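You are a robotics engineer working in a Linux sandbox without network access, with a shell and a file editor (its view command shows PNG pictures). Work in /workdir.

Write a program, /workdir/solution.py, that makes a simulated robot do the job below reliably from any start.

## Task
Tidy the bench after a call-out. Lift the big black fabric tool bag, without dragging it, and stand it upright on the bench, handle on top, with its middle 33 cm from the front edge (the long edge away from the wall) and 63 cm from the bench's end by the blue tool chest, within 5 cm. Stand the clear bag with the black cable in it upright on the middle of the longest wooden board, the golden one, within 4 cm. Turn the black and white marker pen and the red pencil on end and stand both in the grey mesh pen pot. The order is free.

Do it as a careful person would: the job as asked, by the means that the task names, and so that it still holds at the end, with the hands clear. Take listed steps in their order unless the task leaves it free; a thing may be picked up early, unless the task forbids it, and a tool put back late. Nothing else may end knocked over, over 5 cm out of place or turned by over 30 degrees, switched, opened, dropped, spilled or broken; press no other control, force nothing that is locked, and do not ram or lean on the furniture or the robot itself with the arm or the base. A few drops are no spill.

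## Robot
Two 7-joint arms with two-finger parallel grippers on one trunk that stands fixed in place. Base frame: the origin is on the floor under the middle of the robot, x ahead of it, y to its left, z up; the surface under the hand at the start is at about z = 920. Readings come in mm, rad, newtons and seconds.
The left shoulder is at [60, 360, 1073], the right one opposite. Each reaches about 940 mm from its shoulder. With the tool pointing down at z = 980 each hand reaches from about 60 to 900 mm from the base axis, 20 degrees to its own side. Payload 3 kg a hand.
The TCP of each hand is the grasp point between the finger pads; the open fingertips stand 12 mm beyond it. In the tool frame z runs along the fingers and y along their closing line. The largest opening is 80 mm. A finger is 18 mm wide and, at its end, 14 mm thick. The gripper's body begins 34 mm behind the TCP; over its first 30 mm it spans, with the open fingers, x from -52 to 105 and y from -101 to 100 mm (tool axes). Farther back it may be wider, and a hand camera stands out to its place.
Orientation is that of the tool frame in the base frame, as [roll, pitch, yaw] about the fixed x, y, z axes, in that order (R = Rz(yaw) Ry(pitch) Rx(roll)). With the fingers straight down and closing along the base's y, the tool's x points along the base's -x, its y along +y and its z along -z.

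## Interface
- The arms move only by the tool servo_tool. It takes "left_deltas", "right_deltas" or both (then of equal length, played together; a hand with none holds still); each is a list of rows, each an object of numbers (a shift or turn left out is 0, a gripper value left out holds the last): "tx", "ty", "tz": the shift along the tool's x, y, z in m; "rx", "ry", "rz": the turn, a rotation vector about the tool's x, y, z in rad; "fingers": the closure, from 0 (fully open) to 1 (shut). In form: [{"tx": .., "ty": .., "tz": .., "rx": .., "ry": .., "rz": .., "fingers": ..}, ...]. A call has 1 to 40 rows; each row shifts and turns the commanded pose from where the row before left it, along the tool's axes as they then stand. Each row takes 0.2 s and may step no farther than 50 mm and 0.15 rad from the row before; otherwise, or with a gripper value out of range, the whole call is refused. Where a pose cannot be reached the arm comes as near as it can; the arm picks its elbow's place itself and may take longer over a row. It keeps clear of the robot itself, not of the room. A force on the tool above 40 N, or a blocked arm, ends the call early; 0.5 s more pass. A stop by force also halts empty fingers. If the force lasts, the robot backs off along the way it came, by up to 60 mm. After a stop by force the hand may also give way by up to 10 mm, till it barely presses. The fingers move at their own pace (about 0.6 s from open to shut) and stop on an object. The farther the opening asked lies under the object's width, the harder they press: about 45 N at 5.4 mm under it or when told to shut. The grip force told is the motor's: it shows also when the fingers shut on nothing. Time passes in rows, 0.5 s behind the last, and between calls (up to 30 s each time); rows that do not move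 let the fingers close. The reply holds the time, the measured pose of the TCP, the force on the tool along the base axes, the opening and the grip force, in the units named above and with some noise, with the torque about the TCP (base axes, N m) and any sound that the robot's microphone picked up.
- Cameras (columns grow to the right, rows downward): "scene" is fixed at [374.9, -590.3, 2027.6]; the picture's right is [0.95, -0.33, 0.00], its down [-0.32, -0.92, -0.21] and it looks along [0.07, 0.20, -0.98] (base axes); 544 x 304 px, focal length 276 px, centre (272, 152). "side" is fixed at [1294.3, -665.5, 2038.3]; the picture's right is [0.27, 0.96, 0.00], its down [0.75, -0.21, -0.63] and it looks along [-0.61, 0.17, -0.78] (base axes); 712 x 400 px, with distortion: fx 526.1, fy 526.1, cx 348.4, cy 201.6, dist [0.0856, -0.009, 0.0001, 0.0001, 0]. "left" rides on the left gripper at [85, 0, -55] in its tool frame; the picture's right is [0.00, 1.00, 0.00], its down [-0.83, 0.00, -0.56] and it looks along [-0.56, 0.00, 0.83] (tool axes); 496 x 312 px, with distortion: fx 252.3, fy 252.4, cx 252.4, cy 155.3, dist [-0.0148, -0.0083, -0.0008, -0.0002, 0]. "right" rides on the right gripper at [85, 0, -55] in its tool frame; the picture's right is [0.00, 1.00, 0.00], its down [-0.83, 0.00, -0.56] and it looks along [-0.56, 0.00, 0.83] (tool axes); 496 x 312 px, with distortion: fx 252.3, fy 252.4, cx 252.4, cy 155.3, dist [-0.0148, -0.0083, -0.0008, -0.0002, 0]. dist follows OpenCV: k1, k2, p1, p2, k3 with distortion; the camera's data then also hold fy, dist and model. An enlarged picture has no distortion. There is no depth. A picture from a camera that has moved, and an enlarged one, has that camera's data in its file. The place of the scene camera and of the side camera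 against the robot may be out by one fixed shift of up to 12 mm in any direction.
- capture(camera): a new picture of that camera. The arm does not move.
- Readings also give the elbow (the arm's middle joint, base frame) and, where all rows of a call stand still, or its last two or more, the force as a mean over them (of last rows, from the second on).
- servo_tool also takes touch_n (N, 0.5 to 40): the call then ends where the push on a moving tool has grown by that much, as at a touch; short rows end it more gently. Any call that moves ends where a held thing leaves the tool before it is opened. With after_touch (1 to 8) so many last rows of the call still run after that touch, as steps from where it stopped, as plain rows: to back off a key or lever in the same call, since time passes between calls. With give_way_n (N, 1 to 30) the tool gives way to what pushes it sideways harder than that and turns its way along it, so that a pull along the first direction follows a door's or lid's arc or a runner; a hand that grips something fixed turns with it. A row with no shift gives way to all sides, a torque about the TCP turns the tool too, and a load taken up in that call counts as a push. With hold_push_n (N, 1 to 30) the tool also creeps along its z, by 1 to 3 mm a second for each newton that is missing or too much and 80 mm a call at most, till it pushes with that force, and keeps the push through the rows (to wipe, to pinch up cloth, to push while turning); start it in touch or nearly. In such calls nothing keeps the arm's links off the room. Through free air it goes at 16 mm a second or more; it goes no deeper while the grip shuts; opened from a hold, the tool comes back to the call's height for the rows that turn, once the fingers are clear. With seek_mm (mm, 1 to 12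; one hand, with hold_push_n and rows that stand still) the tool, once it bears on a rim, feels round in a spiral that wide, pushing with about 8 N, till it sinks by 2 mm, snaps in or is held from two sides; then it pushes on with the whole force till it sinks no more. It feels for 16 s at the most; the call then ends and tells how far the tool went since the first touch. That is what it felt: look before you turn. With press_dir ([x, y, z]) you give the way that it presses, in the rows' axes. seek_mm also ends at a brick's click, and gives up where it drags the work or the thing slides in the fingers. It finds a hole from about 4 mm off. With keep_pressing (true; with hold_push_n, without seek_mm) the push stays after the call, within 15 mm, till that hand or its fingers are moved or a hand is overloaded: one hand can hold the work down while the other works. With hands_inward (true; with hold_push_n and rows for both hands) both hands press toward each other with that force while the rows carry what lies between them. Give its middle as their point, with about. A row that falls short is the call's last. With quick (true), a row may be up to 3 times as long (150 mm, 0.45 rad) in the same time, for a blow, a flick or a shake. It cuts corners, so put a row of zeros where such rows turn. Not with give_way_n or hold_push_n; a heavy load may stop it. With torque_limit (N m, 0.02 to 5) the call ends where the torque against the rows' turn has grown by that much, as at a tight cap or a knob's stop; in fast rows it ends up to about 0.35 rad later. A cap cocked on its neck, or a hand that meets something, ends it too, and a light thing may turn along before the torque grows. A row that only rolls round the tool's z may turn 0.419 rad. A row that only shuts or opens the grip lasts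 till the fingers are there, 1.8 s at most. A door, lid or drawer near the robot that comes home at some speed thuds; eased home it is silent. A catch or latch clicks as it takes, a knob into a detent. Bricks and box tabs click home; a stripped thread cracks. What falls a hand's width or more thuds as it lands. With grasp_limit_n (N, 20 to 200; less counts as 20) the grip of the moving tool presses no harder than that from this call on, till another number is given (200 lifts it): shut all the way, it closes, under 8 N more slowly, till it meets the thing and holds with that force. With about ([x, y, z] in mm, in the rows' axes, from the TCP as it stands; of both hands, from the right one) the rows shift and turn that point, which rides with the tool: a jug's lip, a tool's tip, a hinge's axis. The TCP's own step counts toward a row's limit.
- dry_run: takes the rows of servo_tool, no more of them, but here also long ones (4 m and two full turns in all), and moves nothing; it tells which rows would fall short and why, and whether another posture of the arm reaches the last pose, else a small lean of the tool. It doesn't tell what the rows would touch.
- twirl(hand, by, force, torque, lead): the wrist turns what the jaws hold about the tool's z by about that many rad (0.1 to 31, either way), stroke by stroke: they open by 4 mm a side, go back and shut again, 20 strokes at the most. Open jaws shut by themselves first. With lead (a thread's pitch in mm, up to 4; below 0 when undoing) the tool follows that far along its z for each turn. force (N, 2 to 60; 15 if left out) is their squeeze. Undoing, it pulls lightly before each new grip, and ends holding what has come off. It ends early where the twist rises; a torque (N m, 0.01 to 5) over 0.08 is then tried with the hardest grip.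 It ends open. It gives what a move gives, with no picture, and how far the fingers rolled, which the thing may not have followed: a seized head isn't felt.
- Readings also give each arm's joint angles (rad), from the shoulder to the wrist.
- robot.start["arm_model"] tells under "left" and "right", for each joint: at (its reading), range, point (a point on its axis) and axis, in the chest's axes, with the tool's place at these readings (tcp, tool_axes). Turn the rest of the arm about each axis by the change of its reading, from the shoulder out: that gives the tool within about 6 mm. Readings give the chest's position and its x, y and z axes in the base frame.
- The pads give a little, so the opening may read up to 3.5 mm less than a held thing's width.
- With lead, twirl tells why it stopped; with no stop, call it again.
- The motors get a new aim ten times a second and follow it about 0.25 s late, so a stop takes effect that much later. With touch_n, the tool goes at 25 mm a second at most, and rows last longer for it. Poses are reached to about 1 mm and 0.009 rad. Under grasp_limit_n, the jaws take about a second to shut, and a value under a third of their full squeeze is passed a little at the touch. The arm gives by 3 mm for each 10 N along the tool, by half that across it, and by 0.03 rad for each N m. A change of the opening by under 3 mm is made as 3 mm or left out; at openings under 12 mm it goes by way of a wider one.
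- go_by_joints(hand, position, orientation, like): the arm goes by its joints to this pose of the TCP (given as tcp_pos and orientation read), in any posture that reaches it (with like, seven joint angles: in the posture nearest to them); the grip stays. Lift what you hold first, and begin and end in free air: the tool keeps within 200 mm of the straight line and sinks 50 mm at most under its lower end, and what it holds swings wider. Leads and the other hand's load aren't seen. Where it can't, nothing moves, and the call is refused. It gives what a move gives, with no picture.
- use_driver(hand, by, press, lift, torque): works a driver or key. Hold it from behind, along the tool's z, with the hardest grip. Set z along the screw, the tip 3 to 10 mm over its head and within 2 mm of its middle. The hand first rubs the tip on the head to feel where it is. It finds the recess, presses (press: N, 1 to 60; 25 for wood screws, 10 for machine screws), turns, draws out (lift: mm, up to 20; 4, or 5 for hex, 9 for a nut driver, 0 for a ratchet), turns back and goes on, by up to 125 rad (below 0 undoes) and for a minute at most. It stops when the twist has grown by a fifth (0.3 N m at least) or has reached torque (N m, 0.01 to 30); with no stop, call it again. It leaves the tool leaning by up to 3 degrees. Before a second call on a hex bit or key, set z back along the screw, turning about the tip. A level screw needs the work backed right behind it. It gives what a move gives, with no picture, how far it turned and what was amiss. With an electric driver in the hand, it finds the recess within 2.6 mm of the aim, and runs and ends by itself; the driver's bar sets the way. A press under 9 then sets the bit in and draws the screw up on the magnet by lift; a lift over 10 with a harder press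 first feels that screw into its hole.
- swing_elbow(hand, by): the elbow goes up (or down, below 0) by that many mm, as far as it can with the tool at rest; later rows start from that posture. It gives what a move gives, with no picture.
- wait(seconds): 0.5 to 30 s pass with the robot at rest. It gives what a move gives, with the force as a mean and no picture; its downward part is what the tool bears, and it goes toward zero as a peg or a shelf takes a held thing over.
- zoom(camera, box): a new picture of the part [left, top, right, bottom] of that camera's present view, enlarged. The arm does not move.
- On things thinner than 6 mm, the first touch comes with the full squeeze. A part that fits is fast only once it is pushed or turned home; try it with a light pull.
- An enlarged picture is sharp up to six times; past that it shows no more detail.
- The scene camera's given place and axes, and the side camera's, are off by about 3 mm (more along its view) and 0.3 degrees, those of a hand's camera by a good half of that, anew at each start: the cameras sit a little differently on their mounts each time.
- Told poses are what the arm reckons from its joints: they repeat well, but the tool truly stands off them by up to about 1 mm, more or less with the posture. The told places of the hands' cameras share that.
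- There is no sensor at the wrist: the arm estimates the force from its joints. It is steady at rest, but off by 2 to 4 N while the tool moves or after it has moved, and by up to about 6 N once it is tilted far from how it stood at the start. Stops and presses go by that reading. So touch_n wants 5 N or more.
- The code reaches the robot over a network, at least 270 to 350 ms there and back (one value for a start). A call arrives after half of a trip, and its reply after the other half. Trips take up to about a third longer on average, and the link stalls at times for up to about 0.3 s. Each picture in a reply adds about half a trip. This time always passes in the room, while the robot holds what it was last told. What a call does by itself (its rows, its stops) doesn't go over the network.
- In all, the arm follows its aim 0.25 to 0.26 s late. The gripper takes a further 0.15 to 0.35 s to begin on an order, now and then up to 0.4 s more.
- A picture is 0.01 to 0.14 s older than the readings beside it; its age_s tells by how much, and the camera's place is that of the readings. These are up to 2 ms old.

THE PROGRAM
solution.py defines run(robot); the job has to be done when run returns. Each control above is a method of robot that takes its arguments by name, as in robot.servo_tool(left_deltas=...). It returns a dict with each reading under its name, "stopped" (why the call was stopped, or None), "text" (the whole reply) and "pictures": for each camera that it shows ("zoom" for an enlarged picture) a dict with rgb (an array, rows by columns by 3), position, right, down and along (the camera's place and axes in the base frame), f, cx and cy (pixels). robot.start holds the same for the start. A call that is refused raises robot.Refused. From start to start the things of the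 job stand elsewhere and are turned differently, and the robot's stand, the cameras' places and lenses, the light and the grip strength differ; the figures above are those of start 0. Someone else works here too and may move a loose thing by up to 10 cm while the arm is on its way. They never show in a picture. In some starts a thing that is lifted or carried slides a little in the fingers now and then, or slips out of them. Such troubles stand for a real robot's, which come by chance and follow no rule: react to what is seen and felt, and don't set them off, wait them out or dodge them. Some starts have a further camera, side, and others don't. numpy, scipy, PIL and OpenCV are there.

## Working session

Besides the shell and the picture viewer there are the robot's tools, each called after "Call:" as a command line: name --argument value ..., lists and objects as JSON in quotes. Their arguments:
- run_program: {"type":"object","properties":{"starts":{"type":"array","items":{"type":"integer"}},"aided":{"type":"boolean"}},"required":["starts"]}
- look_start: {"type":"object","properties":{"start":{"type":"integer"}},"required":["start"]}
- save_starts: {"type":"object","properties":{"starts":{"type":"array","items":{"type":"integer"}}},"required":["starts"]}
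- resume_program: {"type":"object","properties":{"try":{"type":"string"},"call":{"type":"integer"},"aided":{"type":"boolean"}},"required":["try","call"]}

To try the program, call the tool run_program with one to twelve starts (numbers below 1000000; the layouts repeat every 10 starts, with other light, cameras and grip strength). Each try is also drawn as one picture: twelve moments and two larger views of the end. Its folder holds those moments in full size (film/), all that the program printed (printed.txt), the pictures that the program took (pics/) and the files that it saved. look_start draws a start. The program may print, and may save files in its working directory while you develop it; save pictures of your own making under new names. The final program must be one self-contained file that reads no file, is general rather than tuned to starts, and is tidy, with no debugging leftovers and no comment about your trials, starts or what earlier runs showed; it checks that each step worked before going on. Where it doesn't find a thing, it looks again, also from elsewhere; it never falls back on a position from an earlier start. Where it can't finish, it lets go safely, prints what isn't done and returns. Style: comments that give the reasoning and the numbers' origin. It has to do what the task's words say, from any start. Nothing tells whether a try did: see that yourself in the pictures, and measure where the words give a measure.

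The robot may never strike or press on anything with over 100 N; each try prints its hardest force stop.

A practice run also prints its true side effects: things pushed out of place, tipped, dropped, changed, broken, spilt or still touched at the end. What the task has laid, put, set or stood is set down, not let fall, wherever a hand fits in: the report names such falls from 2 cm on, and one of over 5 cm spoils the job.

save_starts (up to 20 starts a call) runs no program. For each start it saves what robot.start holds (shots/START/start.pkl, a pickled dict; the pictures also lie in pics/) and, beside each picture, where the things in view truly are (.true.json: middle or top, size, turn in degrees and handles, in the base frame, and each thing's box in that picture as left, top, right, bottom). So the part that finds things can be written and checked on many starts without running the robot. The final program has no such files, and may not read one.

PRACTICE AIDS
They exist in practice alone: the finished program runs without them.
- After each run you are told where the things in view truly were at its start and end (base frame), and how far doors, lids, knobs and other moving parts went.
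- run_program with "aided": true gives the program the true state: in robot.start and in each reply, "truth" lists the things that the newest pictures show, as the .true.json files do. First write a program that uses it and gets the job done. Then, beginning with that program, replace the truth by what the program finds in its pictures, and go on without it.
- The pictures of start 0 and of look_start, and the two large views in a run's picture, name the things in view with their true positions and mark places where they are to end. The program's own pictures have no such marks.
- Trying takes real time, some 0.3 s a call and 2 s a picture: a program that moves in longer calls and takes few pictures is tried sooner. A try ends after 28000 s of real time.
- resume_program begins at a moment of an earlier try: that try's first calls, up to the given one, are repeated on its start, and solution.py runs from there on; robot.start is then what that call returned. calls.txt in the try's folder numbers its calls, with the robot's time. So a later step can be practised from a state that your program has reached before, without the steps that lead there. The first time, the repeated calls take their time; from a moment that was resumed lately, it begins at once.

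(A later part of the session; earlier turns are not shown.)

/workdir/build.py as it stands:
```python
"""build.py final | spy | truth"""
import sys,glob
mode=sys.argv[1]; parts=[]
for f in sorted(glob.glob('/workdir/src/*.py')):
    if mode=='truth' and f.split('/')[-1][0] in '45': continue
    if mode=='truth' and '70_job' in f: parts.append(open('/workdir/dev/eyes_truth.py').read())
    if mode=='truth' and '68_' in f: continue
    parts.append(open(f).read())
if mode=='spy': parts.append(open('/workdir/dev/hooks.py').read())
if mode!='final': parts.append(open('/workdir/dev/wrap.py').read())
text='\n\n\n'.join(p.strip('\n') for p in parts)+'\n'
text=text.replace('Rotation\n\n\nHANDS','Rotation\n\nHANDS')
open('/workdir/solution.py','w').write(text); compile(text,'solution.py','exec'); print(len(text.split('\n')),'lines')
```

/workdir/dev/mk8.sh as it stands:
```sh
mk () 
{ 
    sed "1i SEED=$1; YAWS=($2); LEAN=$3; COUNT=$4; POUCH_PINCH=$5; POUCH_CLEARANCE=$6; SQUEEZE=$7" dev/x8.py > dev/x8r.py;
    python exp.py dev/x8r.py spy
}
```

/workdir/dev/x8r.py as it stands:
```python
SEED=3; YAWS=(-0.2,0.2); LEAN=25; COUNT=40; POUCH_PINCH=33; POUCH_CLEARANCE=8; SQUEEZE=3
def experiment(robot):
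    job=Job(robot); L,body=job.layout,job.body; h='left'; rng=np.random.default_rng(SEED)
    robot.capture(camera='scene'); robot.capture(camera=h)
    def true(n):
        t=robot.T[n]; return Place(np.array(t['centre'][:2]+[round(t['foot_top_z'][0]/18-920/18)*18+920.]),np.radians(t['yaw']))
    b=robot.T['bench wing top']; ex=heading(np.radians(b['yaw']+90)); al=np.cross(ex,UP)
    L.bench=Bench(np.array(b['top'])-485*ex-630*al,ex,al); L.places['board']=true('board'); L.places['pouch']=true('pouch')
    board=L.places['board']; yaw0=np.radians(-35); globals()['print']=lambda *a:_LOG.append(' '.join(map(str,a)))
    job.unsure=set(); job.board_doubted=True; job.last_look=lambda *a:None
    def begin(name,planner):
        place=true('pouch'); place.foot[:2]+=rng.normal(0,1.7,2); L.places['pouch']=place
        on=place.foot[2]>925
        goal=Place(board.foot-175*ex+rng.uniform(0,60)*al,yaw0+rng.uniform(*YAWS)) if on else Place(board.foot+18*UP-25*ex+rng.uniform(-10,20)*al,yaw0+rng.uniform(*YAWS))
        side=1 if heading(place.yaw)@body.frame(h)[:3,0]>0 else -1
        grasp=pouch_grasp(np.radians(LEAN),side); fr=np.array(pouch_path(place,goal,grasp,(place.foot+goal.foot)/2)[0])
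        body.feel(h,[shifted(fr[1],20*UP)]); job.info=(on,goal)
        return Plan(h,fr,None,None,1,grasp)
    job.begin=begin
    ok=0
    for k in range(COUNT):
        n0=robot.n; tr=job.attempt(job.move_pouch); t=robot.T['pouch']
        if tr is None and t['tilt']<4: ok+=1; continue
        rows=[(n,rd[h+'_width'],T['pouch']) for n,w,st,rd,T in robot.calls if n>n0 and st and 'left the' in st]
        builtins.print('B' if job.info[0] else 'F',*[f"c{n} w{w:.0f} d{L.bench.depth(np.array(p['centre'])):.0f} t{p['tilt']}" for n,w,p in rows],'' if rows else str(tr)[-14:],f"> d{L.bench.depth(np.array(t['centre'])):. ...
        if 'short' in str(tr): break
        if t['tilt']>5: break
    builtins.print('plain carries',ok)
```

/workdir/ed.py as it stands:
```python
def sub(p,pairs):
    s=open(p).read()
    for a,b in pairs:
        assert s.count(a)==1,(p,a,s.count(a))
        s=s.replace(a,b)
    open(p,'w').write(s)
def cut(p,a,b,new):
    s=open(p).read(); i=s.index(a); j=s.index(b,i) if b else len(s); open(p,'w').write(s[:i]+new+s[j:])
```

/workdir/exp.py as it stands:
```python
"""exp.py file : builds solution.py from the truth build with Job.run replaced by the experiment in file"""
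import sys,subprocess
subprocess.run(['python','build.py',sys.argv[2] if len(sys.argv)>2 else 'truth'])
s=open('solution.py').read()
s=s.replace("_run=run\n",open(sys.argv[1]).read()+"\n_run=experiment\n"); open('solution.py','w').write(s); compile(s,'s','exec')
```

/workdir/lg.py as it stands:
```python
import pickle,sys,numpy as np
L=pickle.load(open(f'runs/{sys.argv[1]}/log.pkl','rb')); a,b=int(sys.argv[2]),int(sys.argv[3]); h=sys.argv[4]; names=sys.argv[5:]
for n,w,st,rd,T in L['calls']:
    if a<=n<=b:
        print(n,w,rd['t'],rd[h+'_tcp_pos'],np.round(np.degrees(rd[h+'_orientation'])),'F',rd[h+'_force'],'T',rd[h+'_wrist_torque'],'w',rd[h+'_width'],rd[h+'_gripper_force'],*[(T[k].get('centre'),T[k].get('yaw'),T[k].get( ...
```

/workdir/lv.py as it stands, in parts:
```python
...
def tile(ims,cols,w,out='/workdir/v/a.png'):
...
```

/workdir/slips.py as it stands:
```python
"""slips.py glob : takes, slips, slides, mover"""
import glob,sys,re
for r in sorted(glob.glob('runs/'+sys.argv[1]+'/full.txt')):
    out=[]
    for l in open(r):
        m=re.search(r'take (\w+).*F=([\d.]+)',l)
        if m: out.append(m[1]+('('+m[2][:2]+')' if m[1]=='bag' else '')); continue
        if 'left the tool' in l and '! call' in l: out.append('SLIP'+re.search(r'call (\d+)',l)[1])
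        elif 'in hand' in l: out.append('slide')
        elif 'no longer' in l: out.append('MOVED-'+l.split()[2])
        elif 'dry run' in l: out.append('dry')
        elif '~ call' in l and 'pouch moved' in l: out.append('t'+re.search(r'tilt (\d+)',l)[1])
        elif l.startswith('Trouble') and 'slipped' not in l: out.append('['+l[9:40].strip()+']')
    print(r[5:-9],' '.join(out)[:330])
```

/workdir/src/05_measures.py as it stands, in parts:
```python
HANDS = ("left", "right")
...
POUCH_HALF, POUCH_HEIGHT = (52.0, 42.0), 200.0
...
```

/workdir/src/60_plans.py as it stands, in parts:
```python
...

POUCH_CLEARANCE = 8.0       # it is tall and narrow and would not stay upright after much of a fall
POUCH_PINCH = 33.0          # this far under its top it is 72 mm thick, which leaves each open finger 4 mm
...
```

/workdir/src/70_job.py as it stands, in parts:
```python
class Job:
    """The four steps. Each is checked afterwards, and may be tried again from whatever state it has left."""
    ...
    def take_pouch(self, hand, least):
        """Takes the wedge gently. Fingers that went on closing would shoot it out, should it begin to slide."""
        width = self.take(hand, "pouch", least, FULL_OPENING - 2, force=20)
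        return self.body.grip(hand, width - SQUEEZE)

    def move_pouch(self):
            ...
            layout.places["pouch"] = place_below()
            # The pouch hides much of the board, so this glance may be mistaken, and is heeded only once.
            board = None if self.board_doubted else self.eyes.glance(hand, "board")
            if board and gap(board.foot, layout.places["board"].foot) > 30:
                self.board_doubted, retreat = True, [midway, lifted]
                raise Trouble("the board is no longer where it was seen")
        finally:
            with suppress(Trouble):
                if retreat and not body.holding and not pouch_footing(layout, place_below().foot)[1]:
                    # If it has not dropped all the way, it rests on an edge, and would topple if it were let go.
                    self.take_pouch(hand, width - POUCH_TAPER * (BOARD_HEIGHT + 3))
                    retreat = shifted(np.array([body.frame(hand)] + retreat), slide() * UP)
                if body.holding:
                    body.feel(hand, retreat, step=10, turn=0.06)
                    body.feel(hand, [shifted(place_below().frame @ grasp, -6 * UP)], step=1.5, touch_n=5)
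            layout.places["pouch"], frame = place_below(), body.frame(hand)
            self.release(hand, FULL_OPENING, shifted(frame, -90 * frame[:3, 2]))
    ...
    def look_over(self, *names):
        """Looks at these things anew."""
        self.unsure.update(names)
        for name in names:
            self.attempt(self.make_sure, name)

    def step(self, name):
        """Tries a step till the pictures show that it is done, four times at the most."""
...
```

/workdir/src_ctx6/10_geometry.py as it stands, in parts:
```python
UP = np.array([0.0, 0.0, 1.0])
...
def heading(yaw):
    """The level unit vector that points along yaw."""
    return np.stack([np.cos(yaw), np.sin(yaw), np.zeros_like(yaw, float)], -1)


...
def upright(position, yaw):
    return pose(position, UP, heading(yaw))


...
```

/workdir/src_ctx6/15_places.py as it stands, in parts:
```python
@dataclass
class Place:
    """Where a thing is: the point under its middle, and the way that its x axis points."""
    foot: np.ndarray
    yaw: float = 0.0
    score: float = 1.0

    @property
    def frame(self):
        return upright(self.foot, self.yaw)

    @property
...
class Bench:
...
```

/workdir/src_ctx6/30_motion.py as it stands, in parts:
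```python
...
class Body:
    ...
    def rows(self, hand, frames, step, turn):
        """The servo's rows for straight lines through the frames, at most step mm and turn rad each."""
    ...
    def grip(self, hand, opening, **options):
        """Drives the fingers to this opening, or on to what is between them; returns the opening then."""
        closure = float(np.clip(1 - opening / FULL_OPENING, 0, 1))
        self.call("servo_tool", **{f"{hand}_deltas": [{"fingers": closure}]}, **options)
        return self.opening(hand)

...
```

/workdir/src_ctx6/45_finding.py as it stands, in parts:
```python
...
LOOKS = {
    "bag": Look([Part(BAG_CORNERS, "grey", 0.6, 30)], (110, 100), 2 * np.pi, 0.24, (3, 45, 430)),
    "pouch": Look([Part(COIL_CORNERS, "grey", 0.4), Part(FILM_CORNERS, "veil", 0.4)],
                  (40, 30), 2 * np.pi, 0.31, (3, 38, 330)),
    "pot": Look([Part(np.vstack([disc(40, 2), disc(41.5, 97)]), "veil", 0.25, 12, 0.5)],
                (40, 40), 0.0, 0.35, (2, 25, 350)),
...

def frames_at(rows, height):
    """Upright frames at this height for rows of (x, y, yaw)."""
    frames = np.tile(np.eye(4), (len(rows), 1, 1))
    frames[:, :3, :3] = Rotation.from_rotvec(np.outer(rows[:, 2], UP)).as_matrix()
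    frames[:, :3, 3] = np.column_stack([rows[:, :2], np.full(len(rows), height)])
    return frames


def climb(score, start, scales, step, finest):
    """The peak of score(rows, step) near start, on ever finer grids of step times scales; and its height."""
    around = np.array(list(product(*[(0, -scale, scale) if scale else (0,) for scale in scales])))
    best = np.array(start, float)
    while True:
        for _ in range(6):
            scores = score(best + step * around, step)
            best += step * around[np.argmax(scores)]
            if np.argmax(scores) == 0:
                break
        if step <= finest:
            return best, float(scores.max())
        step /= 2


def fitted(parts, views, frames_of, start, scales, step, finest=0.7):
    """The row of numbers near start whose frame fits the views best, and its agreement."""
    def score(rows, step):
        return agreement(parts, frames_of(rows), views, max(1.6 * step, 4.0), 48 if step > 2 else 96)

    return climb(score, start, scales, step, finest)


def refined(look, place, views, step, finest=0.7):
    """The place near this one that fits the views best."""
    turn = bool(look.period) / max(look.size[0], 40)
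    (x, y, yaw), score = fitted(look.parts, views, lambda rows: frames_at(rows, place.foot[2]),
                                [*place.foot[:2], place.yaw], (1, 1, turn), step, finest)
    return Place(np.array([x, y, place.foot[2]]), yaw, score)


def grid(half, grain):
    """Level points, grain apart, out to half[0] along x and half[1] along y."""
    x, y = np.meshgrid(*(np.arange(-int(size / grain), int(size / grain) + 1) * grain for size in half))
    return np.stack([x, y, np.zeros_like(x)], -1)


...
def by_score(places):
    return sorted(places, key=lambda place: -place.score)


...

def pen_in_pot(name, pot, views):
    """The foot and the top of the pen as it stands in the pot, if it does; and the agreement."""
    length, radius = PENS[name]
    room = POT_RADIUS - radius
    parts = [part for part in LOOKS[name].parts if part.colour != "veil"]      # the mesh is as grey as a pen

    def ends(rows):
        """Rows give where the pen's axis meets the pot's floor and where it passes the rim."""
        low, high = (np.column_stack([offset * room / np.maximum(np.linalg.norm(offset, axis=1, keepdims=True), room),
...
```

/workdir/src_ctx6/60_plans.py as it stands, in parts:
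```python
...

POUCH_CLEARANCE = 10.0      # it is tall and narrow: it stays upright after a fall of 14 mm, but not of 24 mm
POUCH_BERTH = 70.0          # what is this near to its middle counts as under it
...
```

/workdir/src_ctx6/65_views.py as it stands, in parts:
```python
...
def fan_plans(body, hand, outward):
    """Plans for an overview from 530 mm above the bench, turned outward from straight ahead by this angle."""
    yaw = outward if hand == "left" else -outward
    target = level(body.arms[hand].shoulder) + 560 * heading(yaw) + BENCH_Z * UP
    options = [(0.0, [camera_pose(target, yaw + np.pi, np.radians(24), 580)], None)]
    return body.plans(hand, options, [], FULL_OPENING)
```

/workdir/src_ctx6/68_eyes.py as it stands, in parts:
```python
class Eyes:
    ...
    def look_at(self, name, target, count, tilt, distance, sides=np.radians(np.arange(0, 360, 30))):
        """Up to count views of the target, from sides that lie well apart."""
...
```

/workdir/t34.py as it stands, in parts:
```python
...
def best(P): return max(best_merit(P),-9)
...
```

```bash
cd /workdir && python lg.py 025_start46 5 9 left pouch | cut -c1-260; python lg.py 025_start46 13 42 left pouch | cut -c1-260; grep Trouble runs/025_start46/full.txt | cut -c1-250
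```

```text
5 servo_tool 272.5 [599.5, -115.8, 1102.8] [-180.   25.   76.] F [2.0, -1.0, -0.3] T [0.02, 0.15, 0.04] w 79.9 0.1 ([598.0, -110.0, 1020.0], -104.0, 0, [920.0, 1120.0]) STOP
6 servo_tool 273.5 [599.5, -115.8, 1102.9] [-180.   25.   76.] F [2.0, -1.0, -0.2] T [0.04, 0.14, 0.06] w 79.9 0.0 ([598.0, -110.0, 1020.0], -104.0, 0, [920.0, 1120.0]) 
7 servo_tool 276.0 [603.1, -101.0, 1134.5] [-180.   25.   76.] F [1.8, -1.1, -1.4] T [0.15, 0.17, -0.12] w 79.9 0.2 ([598.0, -110.0, 1020.0], -104.0, 0, [920.0, 1120.0]) 
8 servo_tool 277.8 [608.9, -78.9, 1184.6] [-180.   25.   76.] F [2.2, -1.0, -1.3] T [0.13, 0.21, -0.09] w 79.9 0.0 ([598.0, -110.0, 1020.0], -104.0, 0, [920.0, 1120.0]) 
9 servo_tool 279.0 [601.4, -93.6, 1166.5] [180.  25.  76.] F [1.9, -0.9, 0.0] T [-0.06, 0.3, -0.01] w 79.9 0.0 ([598.0, -110.0, 1020.0], -104.0, 0, [920.0, 1120.0]) 
13 servo_tool 286.5 [596.9, -112.7, 1101.1] [-180.   25.   76.] F [2.3, 0.7, -0.1] T [0.01, 0.22, -0.01] w 73.1 19.8 ([598.0, -109.0, 1020.0], -104.0, 0, [920.0, 1120.0]) 
14 servo_tool 287.9 [607.7, -102.9, 1109.6] [180.  25.  79.] F [2.4, -0.2, -2.4] T [-0.07, 0.21, 0.03] w 73.1 19.4 ([609.0, -100.0, 1029.0], -101.0, 0, [928.0, 1129.0]) 
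15 servo_tool 289.4 [625.1, -85.8, 1109.5] [180.  25.  84.] F [1.8, -0.4, -3.2] T [-0.02, 0.23, -0.04] w 73.1 20.3 ([626.0, -83.0, 1029.0], -96.0, 0, [928.0, 1129.0]) 
16 servo_tool 294.1 [730.3, 14.2, 1128.6] [180.  25. 114.] F [2.7, 0.0, 0.5] T [0.05, 0.28, -0.06] w 70.0 1.1 ([719.0, 17.0, 1025.0], -67.0, 3, [923.0, 1127.0]) STOP
17 servo_tool 296.3 [730.1, 14.1, 1128.8] [-180.   25.  114.] F [2.1, -0.1, 0.7] T [-0.01, 0.35, -0.04] w 56.9 18.8 ([720.0, 18.0, 1022.0], -67.0, 6, [919.0, 1126.0]) 
18 servo_tool 297.7 [730.0, 14.2, 1128.7] [-180.   25.  114.] F [2.3, 0.1, 0.4] T [0.03, 0.31, -0.06] w 79.9 0.3 ([714.0, 15.0, 1021.0], -67.0, 2, [920.0, 1122.0]) 
19 servo_tool 300.0 [724.6, 27.6, 1160.1] [-180.   25.  114.] F [2.0, -0.5, -0.7] T [-0.03, 0.27, -0.12] w 79.7 0.1 ([711.0, 14.0, 1020.0], -67.0, 0, [920.0, 1120.0]) 
20 servo_tool 301.8 [714.4, 48.7, 1210.6] [-180.   25.  114.] F [1.0, -0.1, 0.3] T [0.04, 0.09, -0.06] w 79.7 0.0 ([711.0, 14.0, 1020.0], -67.0, 0, [920.0, 1120.0]) 
21 servo_tool 303.1 [703.1, 36.6, 1166.3] [-180.   25.  113.] F [2.5, 0.2, -0.2] T [-0.03, 0.33, -0.05] w 79.7 0.1 ([711.0, 14.0, 1020.0], -67.0, 0, [920.0, 1120.0]) 
22 servo_tool 304.6 [702.5, 35.8, 1146.8] [180.  25. 113.] F [2.4, 0.3, -0.1] T [-0.11, 0.3, -0.11] w 79.7 0.0 ([711.0, 14.0, 1020.0], -67.0, 0, [920.0, 1120.0]) 
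23 servo_tool 308.1 [710.6, 16.2, 1101.9] [180.  25. 113.] F [1.5, 0.4, 0.8] T [0.01, 0.35, 0.0] w 79.7 0.0 ([711.0, 14.0, 1020.0], -67.0, 0, [920.0, 1120.0]) 
24 servo_tool 309.7 [710.5, 16.3, 1102.0] [180.  25. 113.] F [1.6, 0.6, 0.9] T [0.04, 0.25, -0.01] w 72.4 19.0 ([712.0, 14.0, 1020.0], -67.0, 0, [920.0, 1120.0]) 
25 servo_tool 310.8 [710.5, 16.3, 1102.0] [180.  25. 113.] F [1.6, 0.7, 0.9] T [0.04, 0.29, 0.01] w 72.4 19.2 ([712.0, 14.0, 1020.0], -67.0, 0, [920.0, 1120.0]) 
26 servo_tool 312.1 [711.3, 17.3, 1127.4] [-180.   25.  113.] F [2.1, -0.1, 0.2] T [0.08, 0.3, -0.05] w 65.2 0.0 ([709.0, 20.0, 1020.0], -65.0, 0, [920.0, 1120.0]) STOP
27 servo_tool 313.9 [711.1, 17.2, 1127.7] [-180.   25.  113.] F [2.1, -0.4, 0.2] T [0.1, 0.26, -0.06] w 56.0 20.1 ([709.0, 21.0, 1020.0], -65.0, 0, [920.0, 1120.0]) 
28 servo_tool 315.4 [711.1, 17.2, 1127.7] [-180.   25.  113.] F [2.3, -0.4, 0.3] T [0.1, 0.29, -0.08] w 79.9 0.0 ([709.0, 21.0, 1020.0], -65.0, 0, [920.0, 1120.0]) 
29 servo_tool 317.8 [705.5, 30.9, 1158.9] [-180.   25.  113.] F [0.0, 0.9, -0.7] T [0.0, -0.04, -0.12] w 79.9 0.0 ([709.0, 21.0, 1020.0], -65.0, 0, [920.0, 1120.0]) 
30 servo_tool 319.6 [696.8, 53.2, 1209.5] [-180.   25.  113.] F [3.2, -0.5, -0.3] T [0.09, 0.31, -0.17] w 79.9 0.1 ([709.0, 21.0, 1020.0], -65.0, 0, [920.0, 1120.0]) 
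31 servo_tool 320.9 [700.5, 35.5, 1167.4] [-180.   25.  115.] F [1.4, -0.9, -1.2] T [0.07, 0.09, 0.02] w 79.9 0.2 ([709.0, 21.0, 1020.0], -65.0, 0, [920.0, 1120.0]) 
32 servo_tool 322.6 [701.0, 36.3, 1145.8] [180.  25. 115.] F [2.6, -1.9, 1.5] T [0.13, 0.33, -0.03] w 79.9 0.0 ([709.0, 21.0, 1020.0], -65.0, 0, [920.0, 1120.0]) 
33 servo_tool 326.0 [710.1, 17.5, 1101.4] [-180.   25.  115.] F [1.9, -0.6, 1.2] T [0.1, 0.31, 0.03] w 79.9 0.0 ([709.0, 21.0, 1020.0], -65.0, 0, [920.0, 1120.0]) 
34 servo_tool 327.6 [710.1, 17.0, 1100.9] [180.  25. 115.] F [1.7, -1.1, 0.4] T [0.11, 0.32, -0.02] w 73.1 19.9 ([709.0, 21.0, 1020.0], -65.0, 0, [920.0, 1120.0]) 
35 servo_tool 328.7 [710.1, 17.0, 1100.9] [180.  25. 115.] F [1.7, -1.1, 0.5] T [0.13, 0.29, 0.02] w 73.1 19.6 ([709.0, 21.0, 1020.0], -65.0, 0, [920.0, 1120.0]) 
36 servo_tool 332.9 [783.8, 67.3, 1138.8] [-178.   25.  146.] F [3.0, -0.8, 3.0] T [0.15, 0.43, -0.04] w 67.7 9.0 ([750.0, 62.0, 1041.0], -22.0, 15, [929.0, 1153.0]) STOP
37 servo_tool 334.4 [783.8, 67.0, 1139.3] [-178.   25.  146.] F [2.3, -1.4, 3.7] T [-0.17, 0.48, -0.04] w 66.6 19.3 ([749.0, 62.0, 1041.0], -22.0, 15, [929.0, 1153.0]) 
38 servo_tool 336.2 [782.7, 66.3, 1141.1] [-177.   25.  147.] F [1.0, -1.8, 0.5] T [-0.14, 0.31, -0.08] w 64.3 19.6 ([748.0, 65.0, 1041.0], -25.0, 14, [929.0, 1153.0]) 
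39 servo_tool 337.4 [782.5, 66.2, 1150.7] [-179.   25.  145.] F [0.7, 0.4, -2.3] T [0.11, 0.21, -0.09] w 59.0 20.7 ([757.0, 77.0, 1042.0], -30.0, 10, [933.0, 1152.0]) STOP
40 servo_tool 338.4 [782.4, 66.1, 1150.8] [-178.   25.  145.] F [1.3, 0.2, -1.2] T [0.11, 0.17, -0.13] w 79.9 0.1 ([599.0, 56.0, 992.0], -174.0, 97, [928.0, 1056.0]) 
41 servo_tool 340.8 [770.2, 76.3, 1182.4] [-178.   25.  145.] F [2.5, -0.6, -0.3] T [0.14, 0.33, -0.09] w 79.9 0.1 ([601.0, 56.0, 972.0], -174.0, 90, [920.0, 1024.0]) 
42 servo_tool 342.6 [752.0, 89.9, 1231.8] [-178.   25.  145.] F [3.4, -1.4, -0.1] T [0.22, 0.39, 0.04] w 79.9 0.0 ([601.0, 56.0, 972.0], -174.0, 90, [920.0, 1024.0]) 
Trouble: stopped in row 13 (left hand): the force on the tool changed by as much as was asked; the commanded pose now lies on the row's line, as far along as the tool got
Trouble: it has slipped out of the fingers
Trouble: it has slipped out of the fingers
Trouble: it has slipped out of the fingers
```

```bash
cd /workdir && python - <<'EOF'
from ed import *
sub('src/70_job.py',[("if retreat and not body.holding and not pouch_footing","if REGRIP and retreat and not body.holding and not pouch_footing"),
("return self.body.grip(hand, width - SQUEEZE)","return self.body.grip(hand, width - SQUEEZE) if SQUEEZE else width")])
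sub('dev/x8.py',[("rng=np.random.default_rng(SEED)","rng=np.random.default_rng()"),("rng.normal(0,1.7,2)","rng.normal(0,1.2,2)")])
EOF
mk(){ sed "1i REGRIP=$1; YAWS=($2); LEAN=$3; COUNT=$4; POUCH_PINCH=$5; POUCH_CLEARANCE=$6; SQUEEZE=$7" dev/x8.py > dev/x8r.py; python exp.py dev/x8r.py spy; }; declare -f mk > dev/mk8.sh; mk 0 "-0.2,0.2" 25 30 33 10 4
```

```text
1889 lines
```

Call:
resume_program --try "021_start46" --call 113 --aided true

```text
start 46: the program ran to its end; ended at 718 s after 208 calls; force stops 0; side effects: cable bag tipped; picture: runs/026_start46/film.png
truly, at the start (base frame, mm): packed tool bag middle [502.0, 155.0, 1042.0], turned -94.0 degrees; bench wing top top [720.0, 380.0, 920.0], turned -90.0 degrees; bagged cable middle [597.0, -109.0, 1020.0], turned -104.0 degrees; oak sign board middle [834.0, 100.0, 929.0], turned -85.0 degrees; marker pen middle [283.0, -219.0, 929.0], turned -22.0 degrees; pen pot middle [358.0, -103.0, 969.0], turned 146.0 degrees; pencil middle [307.0, 189.0, 924.0], turned 70.0 degrees; maple plaque middle [790.0, 380.0, 929.0], turned -90.0 degrees; bench brush middle [685.0, 640.0, 959.0], turned -88.0 degrees; sponge middle [575.0, 615.0, 936.0]
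truly, at the end (base frame, mm): packed tool bag middle [545.0, 368.0, 1042.0], turned -89.0 degrees; bench wing top top [720.0, 380.0, 920.0], turned -90.0 degrees; bagged cable middle [609.0, -15.0, 962.0], turned -90.0 degrees; oak sign board middle [834.0, 100.0, 929.0], turned -85.0 degrees; marker pen middle [283.0, -219.0, 929.0], turned -22.0 degrees; pen pot middle [358.0, -103.0, 969.0], turned 146.0 degrees; pencil middle [307.0, 189.0, 924.0], turned 70.0 degrees; v groove router bit middle [820.0, -175.0, 953.0], turned -90.0 degrees; straight router bit middle [790.0, -175.0, 955.0], turned -90.0 degrees; ball nose router bit middle [850.0, -175.0, 952.0], turned -90.0 degrees; spare collet middle [710.0, -180.0, 929.0], turned -90.0 degrees; cutter block middle [820.0, -175.0, 934.0], turned 0.0 degrees; engraved shop sign middle [1010.0, 60.0, 929.0], turned -93.0 degrees; maple plaque middle [790.0, 380.0, 929.0], turned -90.0 degrees; pine offcut middle [970.0, -125.0, 947.0], turned -105.0 degrees; lid middle [1080.0, 260.0, 1039.0], turned -90.0 degrees
F c54 w68 d546 t0  > d546 t0 z18; F c73 w69 d426 t0  > d425 t0 z0; F c82 w69 d425 t0  > d425 t0 z0; F c112 w69 d426 t0  > d426 t0 z0; F c163 w69 d429 t2  > d426 t0 z0; B c205 w70 d520 t7  > d374 t90 z0; plain carries 14
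```

Call:
resume_program --try "021_start46" --call 113 --aided true

```text
start 46: the program ran to its end; ended at 356 s after 44 calls; force stops 0; side effects: none; picture: runs/027_start46/film.png
truly, at the start (base frame, mm): packed tool bag middle [502.0, 155.0, 1042.0], turned -94.0 degrees; bench wing top top [720.0, 380.0, 920.0], turned -90.0 degrees; bagged cable middle [597.0, -109.0, 1020.0], turned -104.0 degrees; oak sign board middle [834.0, 100.0, 929.0], turned -85.0 degrees; marker pen middle [283.0, -219.0, 929.0], turned -22.0 degrees; pen pot middle [358.0, -103.0, 969.0], turned 146.0 degrees; pencil middle [307.0, 189.0, 924.0], turned 70.0 degrees; maple plaque middle [790.0, 380.0, 929.0], turned -90.0 degrees; bench brush middle [685.0, 640.0, 959.0], turned -88.0 degrees; sponge middle [575.0, 615.0, 936.0]
truly, at the end (base frame, mm): packed tool bag middle [545.0, 368.0, 1042.0], turned -89.0 degrees; bench wing top top [720.0, 380.0, 920.0], turned -90.0 degrees; bagged cable middle [702.0, 90.0, 1028.0], turned -22.0 degrees; oak sign board middle [834.0, 100.0, 929.0], turned -85.0 degrees; marker pen middle [283.0, -219.0, 929.0], turned -22.0 degrees; pen pot middle [358.0, -103.0, 969.0], turned 146.0 degrees; pencil middle [307.0, 189.0, 924.0], turned 70.0 degrees; straight router bit middle [790.0, -175.0, 955.0], turned -90.0 degrees; v groove router bit middle [820.0, -175.0, 953.0], turned -90.0 degrees; spare collet middle [710.0, -180.0, 929.0], turned -90.0 degrees; maple plaque middle [790.0, 380.0, 929.0], turned -90.0 degrees; ball nose router bit middle [850.0, -175.0, 952.0], turned -90.0 degrees; cutter block middle [820.0, -175.0, 934.0], turned 0.0 degrees; engraved shop sign middle [1010.0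, 60.0, 929.0], turned -93.0 degrees; pine offcut middle [970.0, -125.0, 947.0], turned -105.0 degrees; lid middle [1080.0, 260.0, 1039.0], turned -90.0 degrees
F c32 w68 d462 t0  > d462 t0 z0; F c41 w68 d463 t16  > d467 t12 z0; plain carries 2
```

```bash
cd /workdir && python lg.py 026_start46 203 208 left pouch | cut -c1-230; python lg.py 027_start46 30 33 left pouch | cut -c1-230; python lg.py 027_start46 39 44 left pouch | cut -c1-230
```

```text
203 servo_tool 708.2 [812.3, 78.2, 1118.6] [180.  25. 148.] F [2.2, -0.8, 0.6] T [0.13, 0.25, 0.0] w 73.1 19.3 ([810.0, 81.0, 1038.0], -32.0, 0, [938.0, 1138.0]) 
204 servo_tool 709.3 [812.3, 78.2, 1118.6] [180.  25. 148.] F [2.1, -0.8, 0.6] T [0.12, 0.25, -0.02] w 73.1 19.4 ([810.0, 81.0, 1038.0], -32.0, 0, [938.0, 1138.0]) 
205 servo_tool 712.0 [750.9, 72.0, 1130.6] [180.  25. 144.] F [2.9, -0.4, 1.2] T [0.06, 0.27, -0.11] w 69.7 0.3 ([755.0, 75.0, 1037.0], -34.0, 7, [930.0, 1145.0]) STOP
206 servo_tool 713.2 [750.7, 71.9, 1130.8] [180.  25. 144.] F [3.2, -0.2, 1.4] T [0.12, 0.28, -0.08] w 79.6 0.3 ([749.0, 74.0, 1037.0], -38.0, 9, [928.0, 1145.0]) 
207 servo_tool 715.7 [738.7, 80.6, 1162.7] [180.  25. 144.] F [2.3, 0.1, -0.3] T [0.2, 0.23, -0.2] w 79.6 0.0 ([611.0, -19.0, 972.0], -83.0, 94, [920.0, 1023.0]) 
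208 servo_tool 717.5 [720.1, 93.8, 1211.7] [180.  25. 144.] F [2.9, -1.4, -0.7] T [0.14, 0.31, -0.11] w 79.6 0.0 ([609.0, -15.0, 962.0], -90.0, 90, [920.0, 1004.0]) 
30 servo_tool 330.0 [658.2, 73.5, 1101.9] [180.  25. 137.] F [1.5, -0.8, -0.3] T [0.23, 0.15, 0.06] w 72.4 19.3 ([658.0, 75.0, 1020.0], -43.0, 0, [920.0, 1120.0]) 
31 servo_tool 331.1 [658.2, 73.5, 1101.9] [180.  25. 137.] F [1.6, -0.7, -0.4] T [0.2, 0.14, 0.05] w 72.4 19.2 ([658.0, 75.0, 1020.0], -43.0, 0, [920.0, 1120.0]) 
32 servo_tool 333.9 [717.0, 81.3, 1128.7] [-180.   25.  137.] F [1.4, 0.1, -0.7] T [-0.14, 0.12, -0.07] w 68.0 0.1 ([697.0, 89.0, 1020.0], -27.0, 0, [920.0, 1120.0]) STOP
33 servo_tool 335.1 [716.5, 81.0, 1128.7] [180.  25. 137.] F [1.1, -0.1, -0.9] T [-0.07, 0.09, 0.0] w 79.9 0.0 ([697.0, 88.0, 1020.0], -27.0, 0, [920.0, 1120.0]) 
39 servo_tool 347.2 [698.9, 86.0, 1101.4] [180.  25. 153.] F [1.1, -2.1, -0.5] T [0.2, 0.23, 0.02] w 72.5 19.5 ([697.0, 88.0, 1020.0], -27.0, 0, [920.0, 1120.0]) 
40 servo_tool 348.2 [698.9, 86.0, 1101.4] [180.  25. 153.] F [1.1, -2.1, -0.5] T [0.22, 0.22, 0.01] w 72.5 19.0 ([697.0, 88.0, 1020.0], -27.0, 0, [920.0, 1120.0]) 
41 servo_tool 350.6 [735.6, 83.6, 1130.1] [-180.   25.  150.] F [1.8, -0.6, 0.4] T [0.11, 0.16, 0.02] w 68.2 0.0 ([698.0, 94.0, 1030.0], -22.0, 16, [919.0, 1140.0]) STOP
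42 servo_tool 352.0 [735.4, 83.3, 1130.5] [-180.   25.  150.] F [1.7, -0.3, 0.6] T [0.1, 0.21, 0.06] w 79.9 0.1 ([698.0, 93.0, 1030.0], -23.0, 15, [919.0, 1140.0]) 
43 servo_tool 354.2 [723.1, 90.8, 1161.6] [-180.   25.  150.] F [2.3, -0.7, -1.4] T [0.09, 0.34, -0.05] w 79.9 0.1 ([702.0, 90.0, 1028.0], -22.0, 12, [920.0, 1137.0]) 
44 servo_tool 356.0 [702.5, 102.5, 1212.3] [-180.   25.  150.] F [1.6, -0.6, 0.9] T [0.14, 0.18, -0.2] w 79.9 0.0 ([702.0, 90.0, 1028.0], -22.0, 12, [920.0, 1137.0]) 
```

```bash
cd /workdir && tail -2 runs/027_start46/calls.txt; tail -1 runs/025_start46/calls.txt; tail -1 runs/022_start46/calls.txt; tail -1 runs/024_start46/calls.txt; for b in 014 017 019 020; do python slips.py "${b}_*" | cut -c1-170; done
```

```text
156 354.2 s servo_tool
157 356.0 s servo_tool
155 342.6 s servo_tool
126 286.4 s servo_tool
146 328.9 s servo_tool
014_start0 bag(45) pouch marker slide MOVED-pencil pencil slide
014_start11 bag(39) pouch marker slide pencil slide
014_start14 bag(22) pouch t2 SLIP108 MOVED-board [no way to handle the marker was] [no way to handle the pencil was] pouch MOVED-board marker SLIP188 [no way to handle th
014_start2 bag(32) pouch MOVED-marker pencil slide marker slide
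014_start3 bag(29) pouch marker slide SLIP140 pencil slide marker SLIP196 [no way to handle the marker was]
014_start5 bag(26) pouch slide marker slide MOVED-pencil pencil slide slide
014_start6 bag(39) pouch [the fingers shut to 0 mm, which] pencil slide [the fingers shut to 0 mm, which] [the fingers shut to 0 mm, which]
014_start7 bag(24) [stopped in row 14 (right hand):] [no way to handle the pouch was] marker SLIP99 [no way to handle the pencil was] bag(24) SLIP127 pouch t0 SLIP151 mar
014_start8 bag(39) pouch marker slide [the fingers shut to 14 mm, whic] pencil slide slide
014_start9 bag(39) pouch [the fingers shut to 0 mm, which] pencil slide slide [the fingers shut to 0 mm, which] [the fingers shut to 0 mm, which]
017_start14 bag(23) pouch marker pencil SLIP190 pencil slide
017_start21 bag(26) pouch t0 SLIP98 pouch slide marker [no way to handle the pencil was] pencil SLIP225 dry pencil
017_start22 bag(23) pouch slide marker pencil
017_start25 bag(35) pouch marker slide pencil
017_start28 bag(39) pouch marker pencil
017_start3 bag(29) pouch slide marker SLIP140 MOVED-marker marker pencil slide
017_start30 bag(36) pouch marker pencil
017_start33 bag(39) pouch t11 SLIP107 [stopped in row 10 (left hand):] [stopped in row 10 (left hand):] [stopped in row 10 (left hand):] marker pencil slide pouch t0
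017_start4 bag(33) pouch MOVED-marker marker SLIP172 marker pencil slide
017_start6 bag(40) pouch dry dry MOVED-marker marker pencil
017_start7 bag(23) pouch marker [no way to handle the pencil was] pencil
017_start9 bag(39) pouch t21 t90 SLIP104 [the pouch is not to be seen] dry dry [no way to handle the marker was] pencil [the pouch is not to be seen] [the pouch is not to
019_start0 bag(45) pouch marker pencil
019_start14 bag(23) pouch slide slide MOVED-board pouch marker SLIP179 marker SLIP202 marker slide pencil
019_start2 bag(32) pouch marker pencil
019_start21 bag(26) pouch slide marker pencil SLIP166 pencil slide
019_start33 bag(38) pouch MOVED-marker marker pencil SLIP206 pencil SLIP231 pencil SLIP254 pencil
019_start5 bag(27) pouch marker pencil slide slide
019_start6 bag(39) pouch dry marker pencil
019_start7 bag(24) pouch marker [no way to handle the pencil was] pencil
019_start8 bag(38) pouch marker pencil
019_start9 bag(39) pouch dry marker pencil
020_start1 bag(25) pouch marker marker pencil pencil
020_start4 bag(32) SLIP64 bag(33) pouch marker marker SLIP204 marker SLIP229 marker slide pencil SLIP283 pencil pencil
020_start7 bag(24) pouch slide t0 [the pouch is sliding out of the] pouch marker marker SLIP212 pencil pencil SLIP332 pencil
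020_start9 bag(39) pouch dry marker marker slide MOVED-pencil pencil pencil
```

```bash
cd /workdir && cat > dev/x9.py <<'EOF'
def experiment(robot):
    job=Job(robot); L,body=job.layout,job.body
    robot.capture(camera='scene'); robot.capture(camera='left')
    def true(n):
        t=robot.T[n]; return Place(np.array(t['centre'][:2]+[920.]),np.radians(t['yaw']))
    b=robot.T['bench wing top']; ex=heading(np.radians(b['yaw']+90)); al=np.cross(ex,UP)
    L.bench=Bench(np.array(b['top'])-485*ex-630*al,ex,al)
    for n in LOOKS: L.places[n]=true(n)
    L.places['pouch']=Place(np.array([*AT,920.]),np.radians(YAW))
    for hand in HANDS: body.parking[hand]=fan_plans(body,hand,np.radians(75))[0].first
    job.unsure=set()
    if LOOK_ONLY:
        robot.tag='lean'
        v=job.eyes.look_at('pouch',L.places['pouch'].foot+100*UP,5,38,330); return
    job.look_over('pouch'); job.step('pouch')
EOF
mk9(){ sed "1i REGRIP=1; SQUEEZE=5.5; AT=($1); YAW=$2; LOOK_ONLY=$3" dev/x9.py > dev/x9r.py; python exp.py dev/x9r.py spy; }; declare -f mk9 >> dev/mk8.sh; mk9 "735,84" -30 0
```

```text
1889 lines
```

Call:
resume_program --try "027_start46" --call 157 --aided true

```text
start 46: the program ran to its end; ended at 378 s after 12 calls; force stops 0; side effects: none; picture: runs/028_start46/film.png
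truly, at the start (base frame, mm): packed tool bag middle [502.0, 155.0, 1042.0], turned -94.0 degrees; bench wing top top [720.0, 380.0, 920.0], turned -90.0 degrees; bagged cable middle [597.0, -109.0, 1020.0], turned -104.0 degrees; oak sign board middle [834.0, 100.0, 929.0], turned -85.0 degrees; marker pen middle [283.0, -219.0, 929.0], turned -22.0 degrees; pen pot middle [358.0, -103.0, 969.0], turned 146.0 degrees; pencil middle [307.0, 189.0, 924.0], turned 70.0 degrees; maple plaque middle [790.0, 380.0, 929.0], turned -90.0 degrees; bench brush middle [685.0, 640.0, 959.0], turned -88.0 degrees; sponge middle [575.0, 615.0, 936.0]
truly, at the end (base frame, mm): packed tool bag middle [545.0, 368.0, 1042.0], turned -89.0 degrees; bench wing top top [720.0, 380.0, 920.0], turned -90.0 degrees; bagged cable middle [840.0, 79.0, 1038.0], turned 0.0 degrees; oak sign board middle [834.0, 100.0, 929.0], turned -85.0 degrees; marker pen middle [283.0, -219.0, 929.0], turned -22.0 degrees; pen pot middle [358.0, -103.0, 969.0], turned 146.0 degrees; pencil middle [307.0, 189.0, 924.0], turned 70.0 degrees; straight router bit middle [790.0, -175.0, 955.0], turned -90.0 degrees; v groove router bit middle [820.0, -175.0, 953.0], turned -90.0 degrees; spare collet middle [710.0, -180.0, 929.0], turned -90.0 degrees; ball nose router bit middle [850.0, -175.0, 952.0], turned -90.0 degrees; cutter block middle [820.0, -175.0, 934.0], turned 0.0 degrees; pine offcut middle [970.0, -125.0, 947.0], turned -105.0 degrees; pine offcut middle [970.0, -125.0, 929.0], turned -70.0 degrees
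truly, parts that move: spray bottle trigger turns from 0 (shut) to 20 (open) degrees: -0 at the start, -0 to -0 on the way, -0 at the end
Trouble: no way to handle the pouch was found
END bag off 23 tilt 0 | pouch off 22 tilt 0 [938.0, 1138.0] | marker off 138 tilt 0 z [920.0, 938.0] | pencil off 296 tilt 0 z [920.0, 928.0] | calls 12 pics 5 t 377.3 real 25
```

```bash
cd /workdir && python - <<'EOF'
from ed import *
sub('src/15_places.py',[('''@dataclass
class Place:
    """Where a thing is: the point under its middle, and the way that its x axis points."""
    foot: np.ndarray
    yaw: float = 0.0
    score: float = 1.0

    @property
    def frame(self):
        return upright(self.foot, self.yaw)
''','''def frames_at(rows, height):
    """The frames of a thing that rests at this height, for rows of (x, y, yaw, pitch).

    Only the pouch is ever pitched: it has then tipped over the short side of its base.
    """
    frames = np.tile(np.eye(4), (len(rows), 1, 1))
    frames[:, :3, :3] = Rotation.from_euler("ZY", rows[:, 2:]).as_matrix()
    middles = height + POUCH_HEIGHT / 2 * np.cos(rows[:, 3]) + POUCH_HALF[0] * np.abs(np.sin(rows[:, 3]))
    frames[:, :3, 3] = np.column_stack([rows[:, :2], middles]) - POUCH_HEIGHT / 2 * frames[:, :3, 2]
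    return frames


@dataclass
class Place:
    """Where a thing is: the point under its middle, and the way that its x axis points."""
    foot: np.ndarray
    yaw: float = 0.0
    pitch: float = 0.0
    score: float = 1.0

    @property
    def row(self):
        return np.array([*self.foot[:2], self.yaw, self.pitch])

    @property
    def frame(self):
        return frames_at(self.row[None], self.foot[2])[0]
''')])
cut('src/45_finding.py','def frames_at(rows, height):','def climb(','')
cut('src/45_finding.py','def refined(','def grid(','''def refined(look, place, views, step, finest=0.7, pitching=False):
    """The place near this one that fits the views best."""
    turn = bool(look.period) / max(look.size[0], 40)
    (x, y, yaw, pitch), score = fitted(look.parts, views, lambda rows: frames_at(rows, place.foot[2]),
                                       place.row, (1, 1, turn, pitching / 100), step, finest)
    return Place(np.array([x, y, place.foot[2]]), yaw, pitch, score)


''')
sub('src/45_finding.py',[('''def pen_in_pot(''','''def tipped(place, views):
    """The best fit of the pouch near this place if it is not upright: it may lean on an edge, or lie on its side."""
    look = LOOKS["pouch"]
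    rough = [refined(look, replace(place, yaw=yaw, pitch=pitch), views, 20, 10)
             for yaw, pitch in product(np.radians(np.arange(0, 360, 30)), np.radians([15, -15, 90, -90]))]
    return by_score(refined(look, each, views, 5, pitching=True) for each in by_score(rough)[:4])[0]


def pen_in_pot(''')])
sub('src/60_plans.py',[("POUCH_CLEARANCE = 8.0 ","POUCH_CLEARANCE = 10.0")])
EOF
grep -n "Place(" src/*.py | grep -v "^src/15" | cut -c1-170; cat ds.py offline.py | head -70
```

```text
src/45_finding.py:83:    return Place(np.array([x, y, place.foot[2]]), yaw, pitch, score)
src/45_finding.py:131:        found.append(Place(spots[peak], area.yaw + yaws[np.argmax(fits[:, peak[0], peak[1]])]))
src/45_finding.py:140:    rough = [refined(look, Place(place.foot, place.yaw + turn), views, step, step / 2) for turn in turns]
src/60_plans.py:95:    landing = Place(goal.foot - BAG_ADVANCE * goal.frame[:3, 1], goal.yaw)
src/60_plans.py:117:        goal = Place(bench.point(BAG_FROM_FRONT - 16, BAG_FROM_END + 16), square + quarters * np.pi / 2)
src/60_plans.py:208:                 if swept_room(pouch_path(place, Place(middle, place.yaw + turn), pouch_grasp(0.0, 1), via)[1],
src/60_plans.py:217:            goal, grasp = Place(middle + short * homeward, place.yaw + turn), pouch_grasp(np.radians(lean), side)
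src/60_plans.py:327:        goal = Place(level(lying.foot + shift) + BENCH_Z * UP, lying.yaw + turn)
src/68_eyes.py:81:                fit = best_turn(look, Place(ground, fit.yaw), views)
src/70_job.py:139:            return Place(layout.ground("pouch", held[:3, 3]), bearing(held[:3, 0]))
src/70_job.py:234:        layout.places[name] = Place(layout.ground(name, below), place.yaw)
src/70_job.py:287:        later = self.layout.supposing(bag=Place(bench.point(BAG_FROM_FRONT, BAG_FROM_END), bearing(bench.inward)),
src/70_job.py:288:                                      pouch=Place(places["board"].foot + BOARD_HEIGHT * UP))
"""dev dataset helpers"""
import pickle,glob,numpy as np,cv2,time,sys
exec(''.join(open(f).read()+'\n\n' for f in sorted(glob.glob('/workdir/src/*.py'))))
from lv import pics,tile
RUNS=['006_start1','007_start0','007_start11','007_start2','007_start3','007_start4','007_start5']
NEW=['012_start%d'%k for k in (10,12,13,14,15,16,17,18,19,6,7,8)]
def view(p):
    d=dict(p['meta'],rgb=p['rgb']); v=View(d,p['readings'][p['camera']+'_width'] if p['camera'] in HANDS else None); v.p=p; return v
def tplace(p,n):
    t=p['truth'][n]; return Place(np.array(t['centre'][:2]+[float(t['foot_top_z'][0]) if n=='pouch' else 920.]),np.radians(t['yaw']))
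def draw(v,parts,frame,im=None,col=(0,255,0),s=1):
    im=cv2.resize(v.p['rgb'],None,fx=s,fy=s,interpolation=cv2.INTER_CUBIC) if im is None else im
    for part in parts:
        px,_=v.project(carried(frame,part.corners)); cv2.polylines(im,[cv2.convexHull(((px+.5)*s-.5).round().astype(np.int32))],True,col,1)
    return im
import pickle,time,glob,sys
from geo import load,benchframe
exec(''.join(open(f).read()+'\n\n' for f in sorted(glob.glob('/workdir/src/*.py'))))
NAMES={'packed tool bag':'bag','bagged cable':'pouch','oak sign board':'board','pen pot':'pot','marker pen':'marker','pencil':'pencil'}
class Fake:
    class Refused(Exception): pass
    def __init__(s,d): s.start=dict(d)
def true_layout(T):
    L=Layout(); c,ex,ey=benchframe(T)
    L.bench=Bench(np.append(c-485*ex+630*ey,920.),np.append(ex,0),-np.append(ey,0))
    for k,n in NAMES.items(): L.places[n]=Place(np.array(T[k]['centre'][:2]+[920.]),np.radians(T[k]['yaw']))
    return L
def setup(k):
    d,T=load(k); L=true_layout(T); b=Body(Fake(d),L); b.readings=dict(d)
    for h in HANDS:
        q=fan_plans(b,h,np.radians(75))[0].first; b.parking[h]=q; b.readings[h+'_joint angles']=q
    return b,L
```

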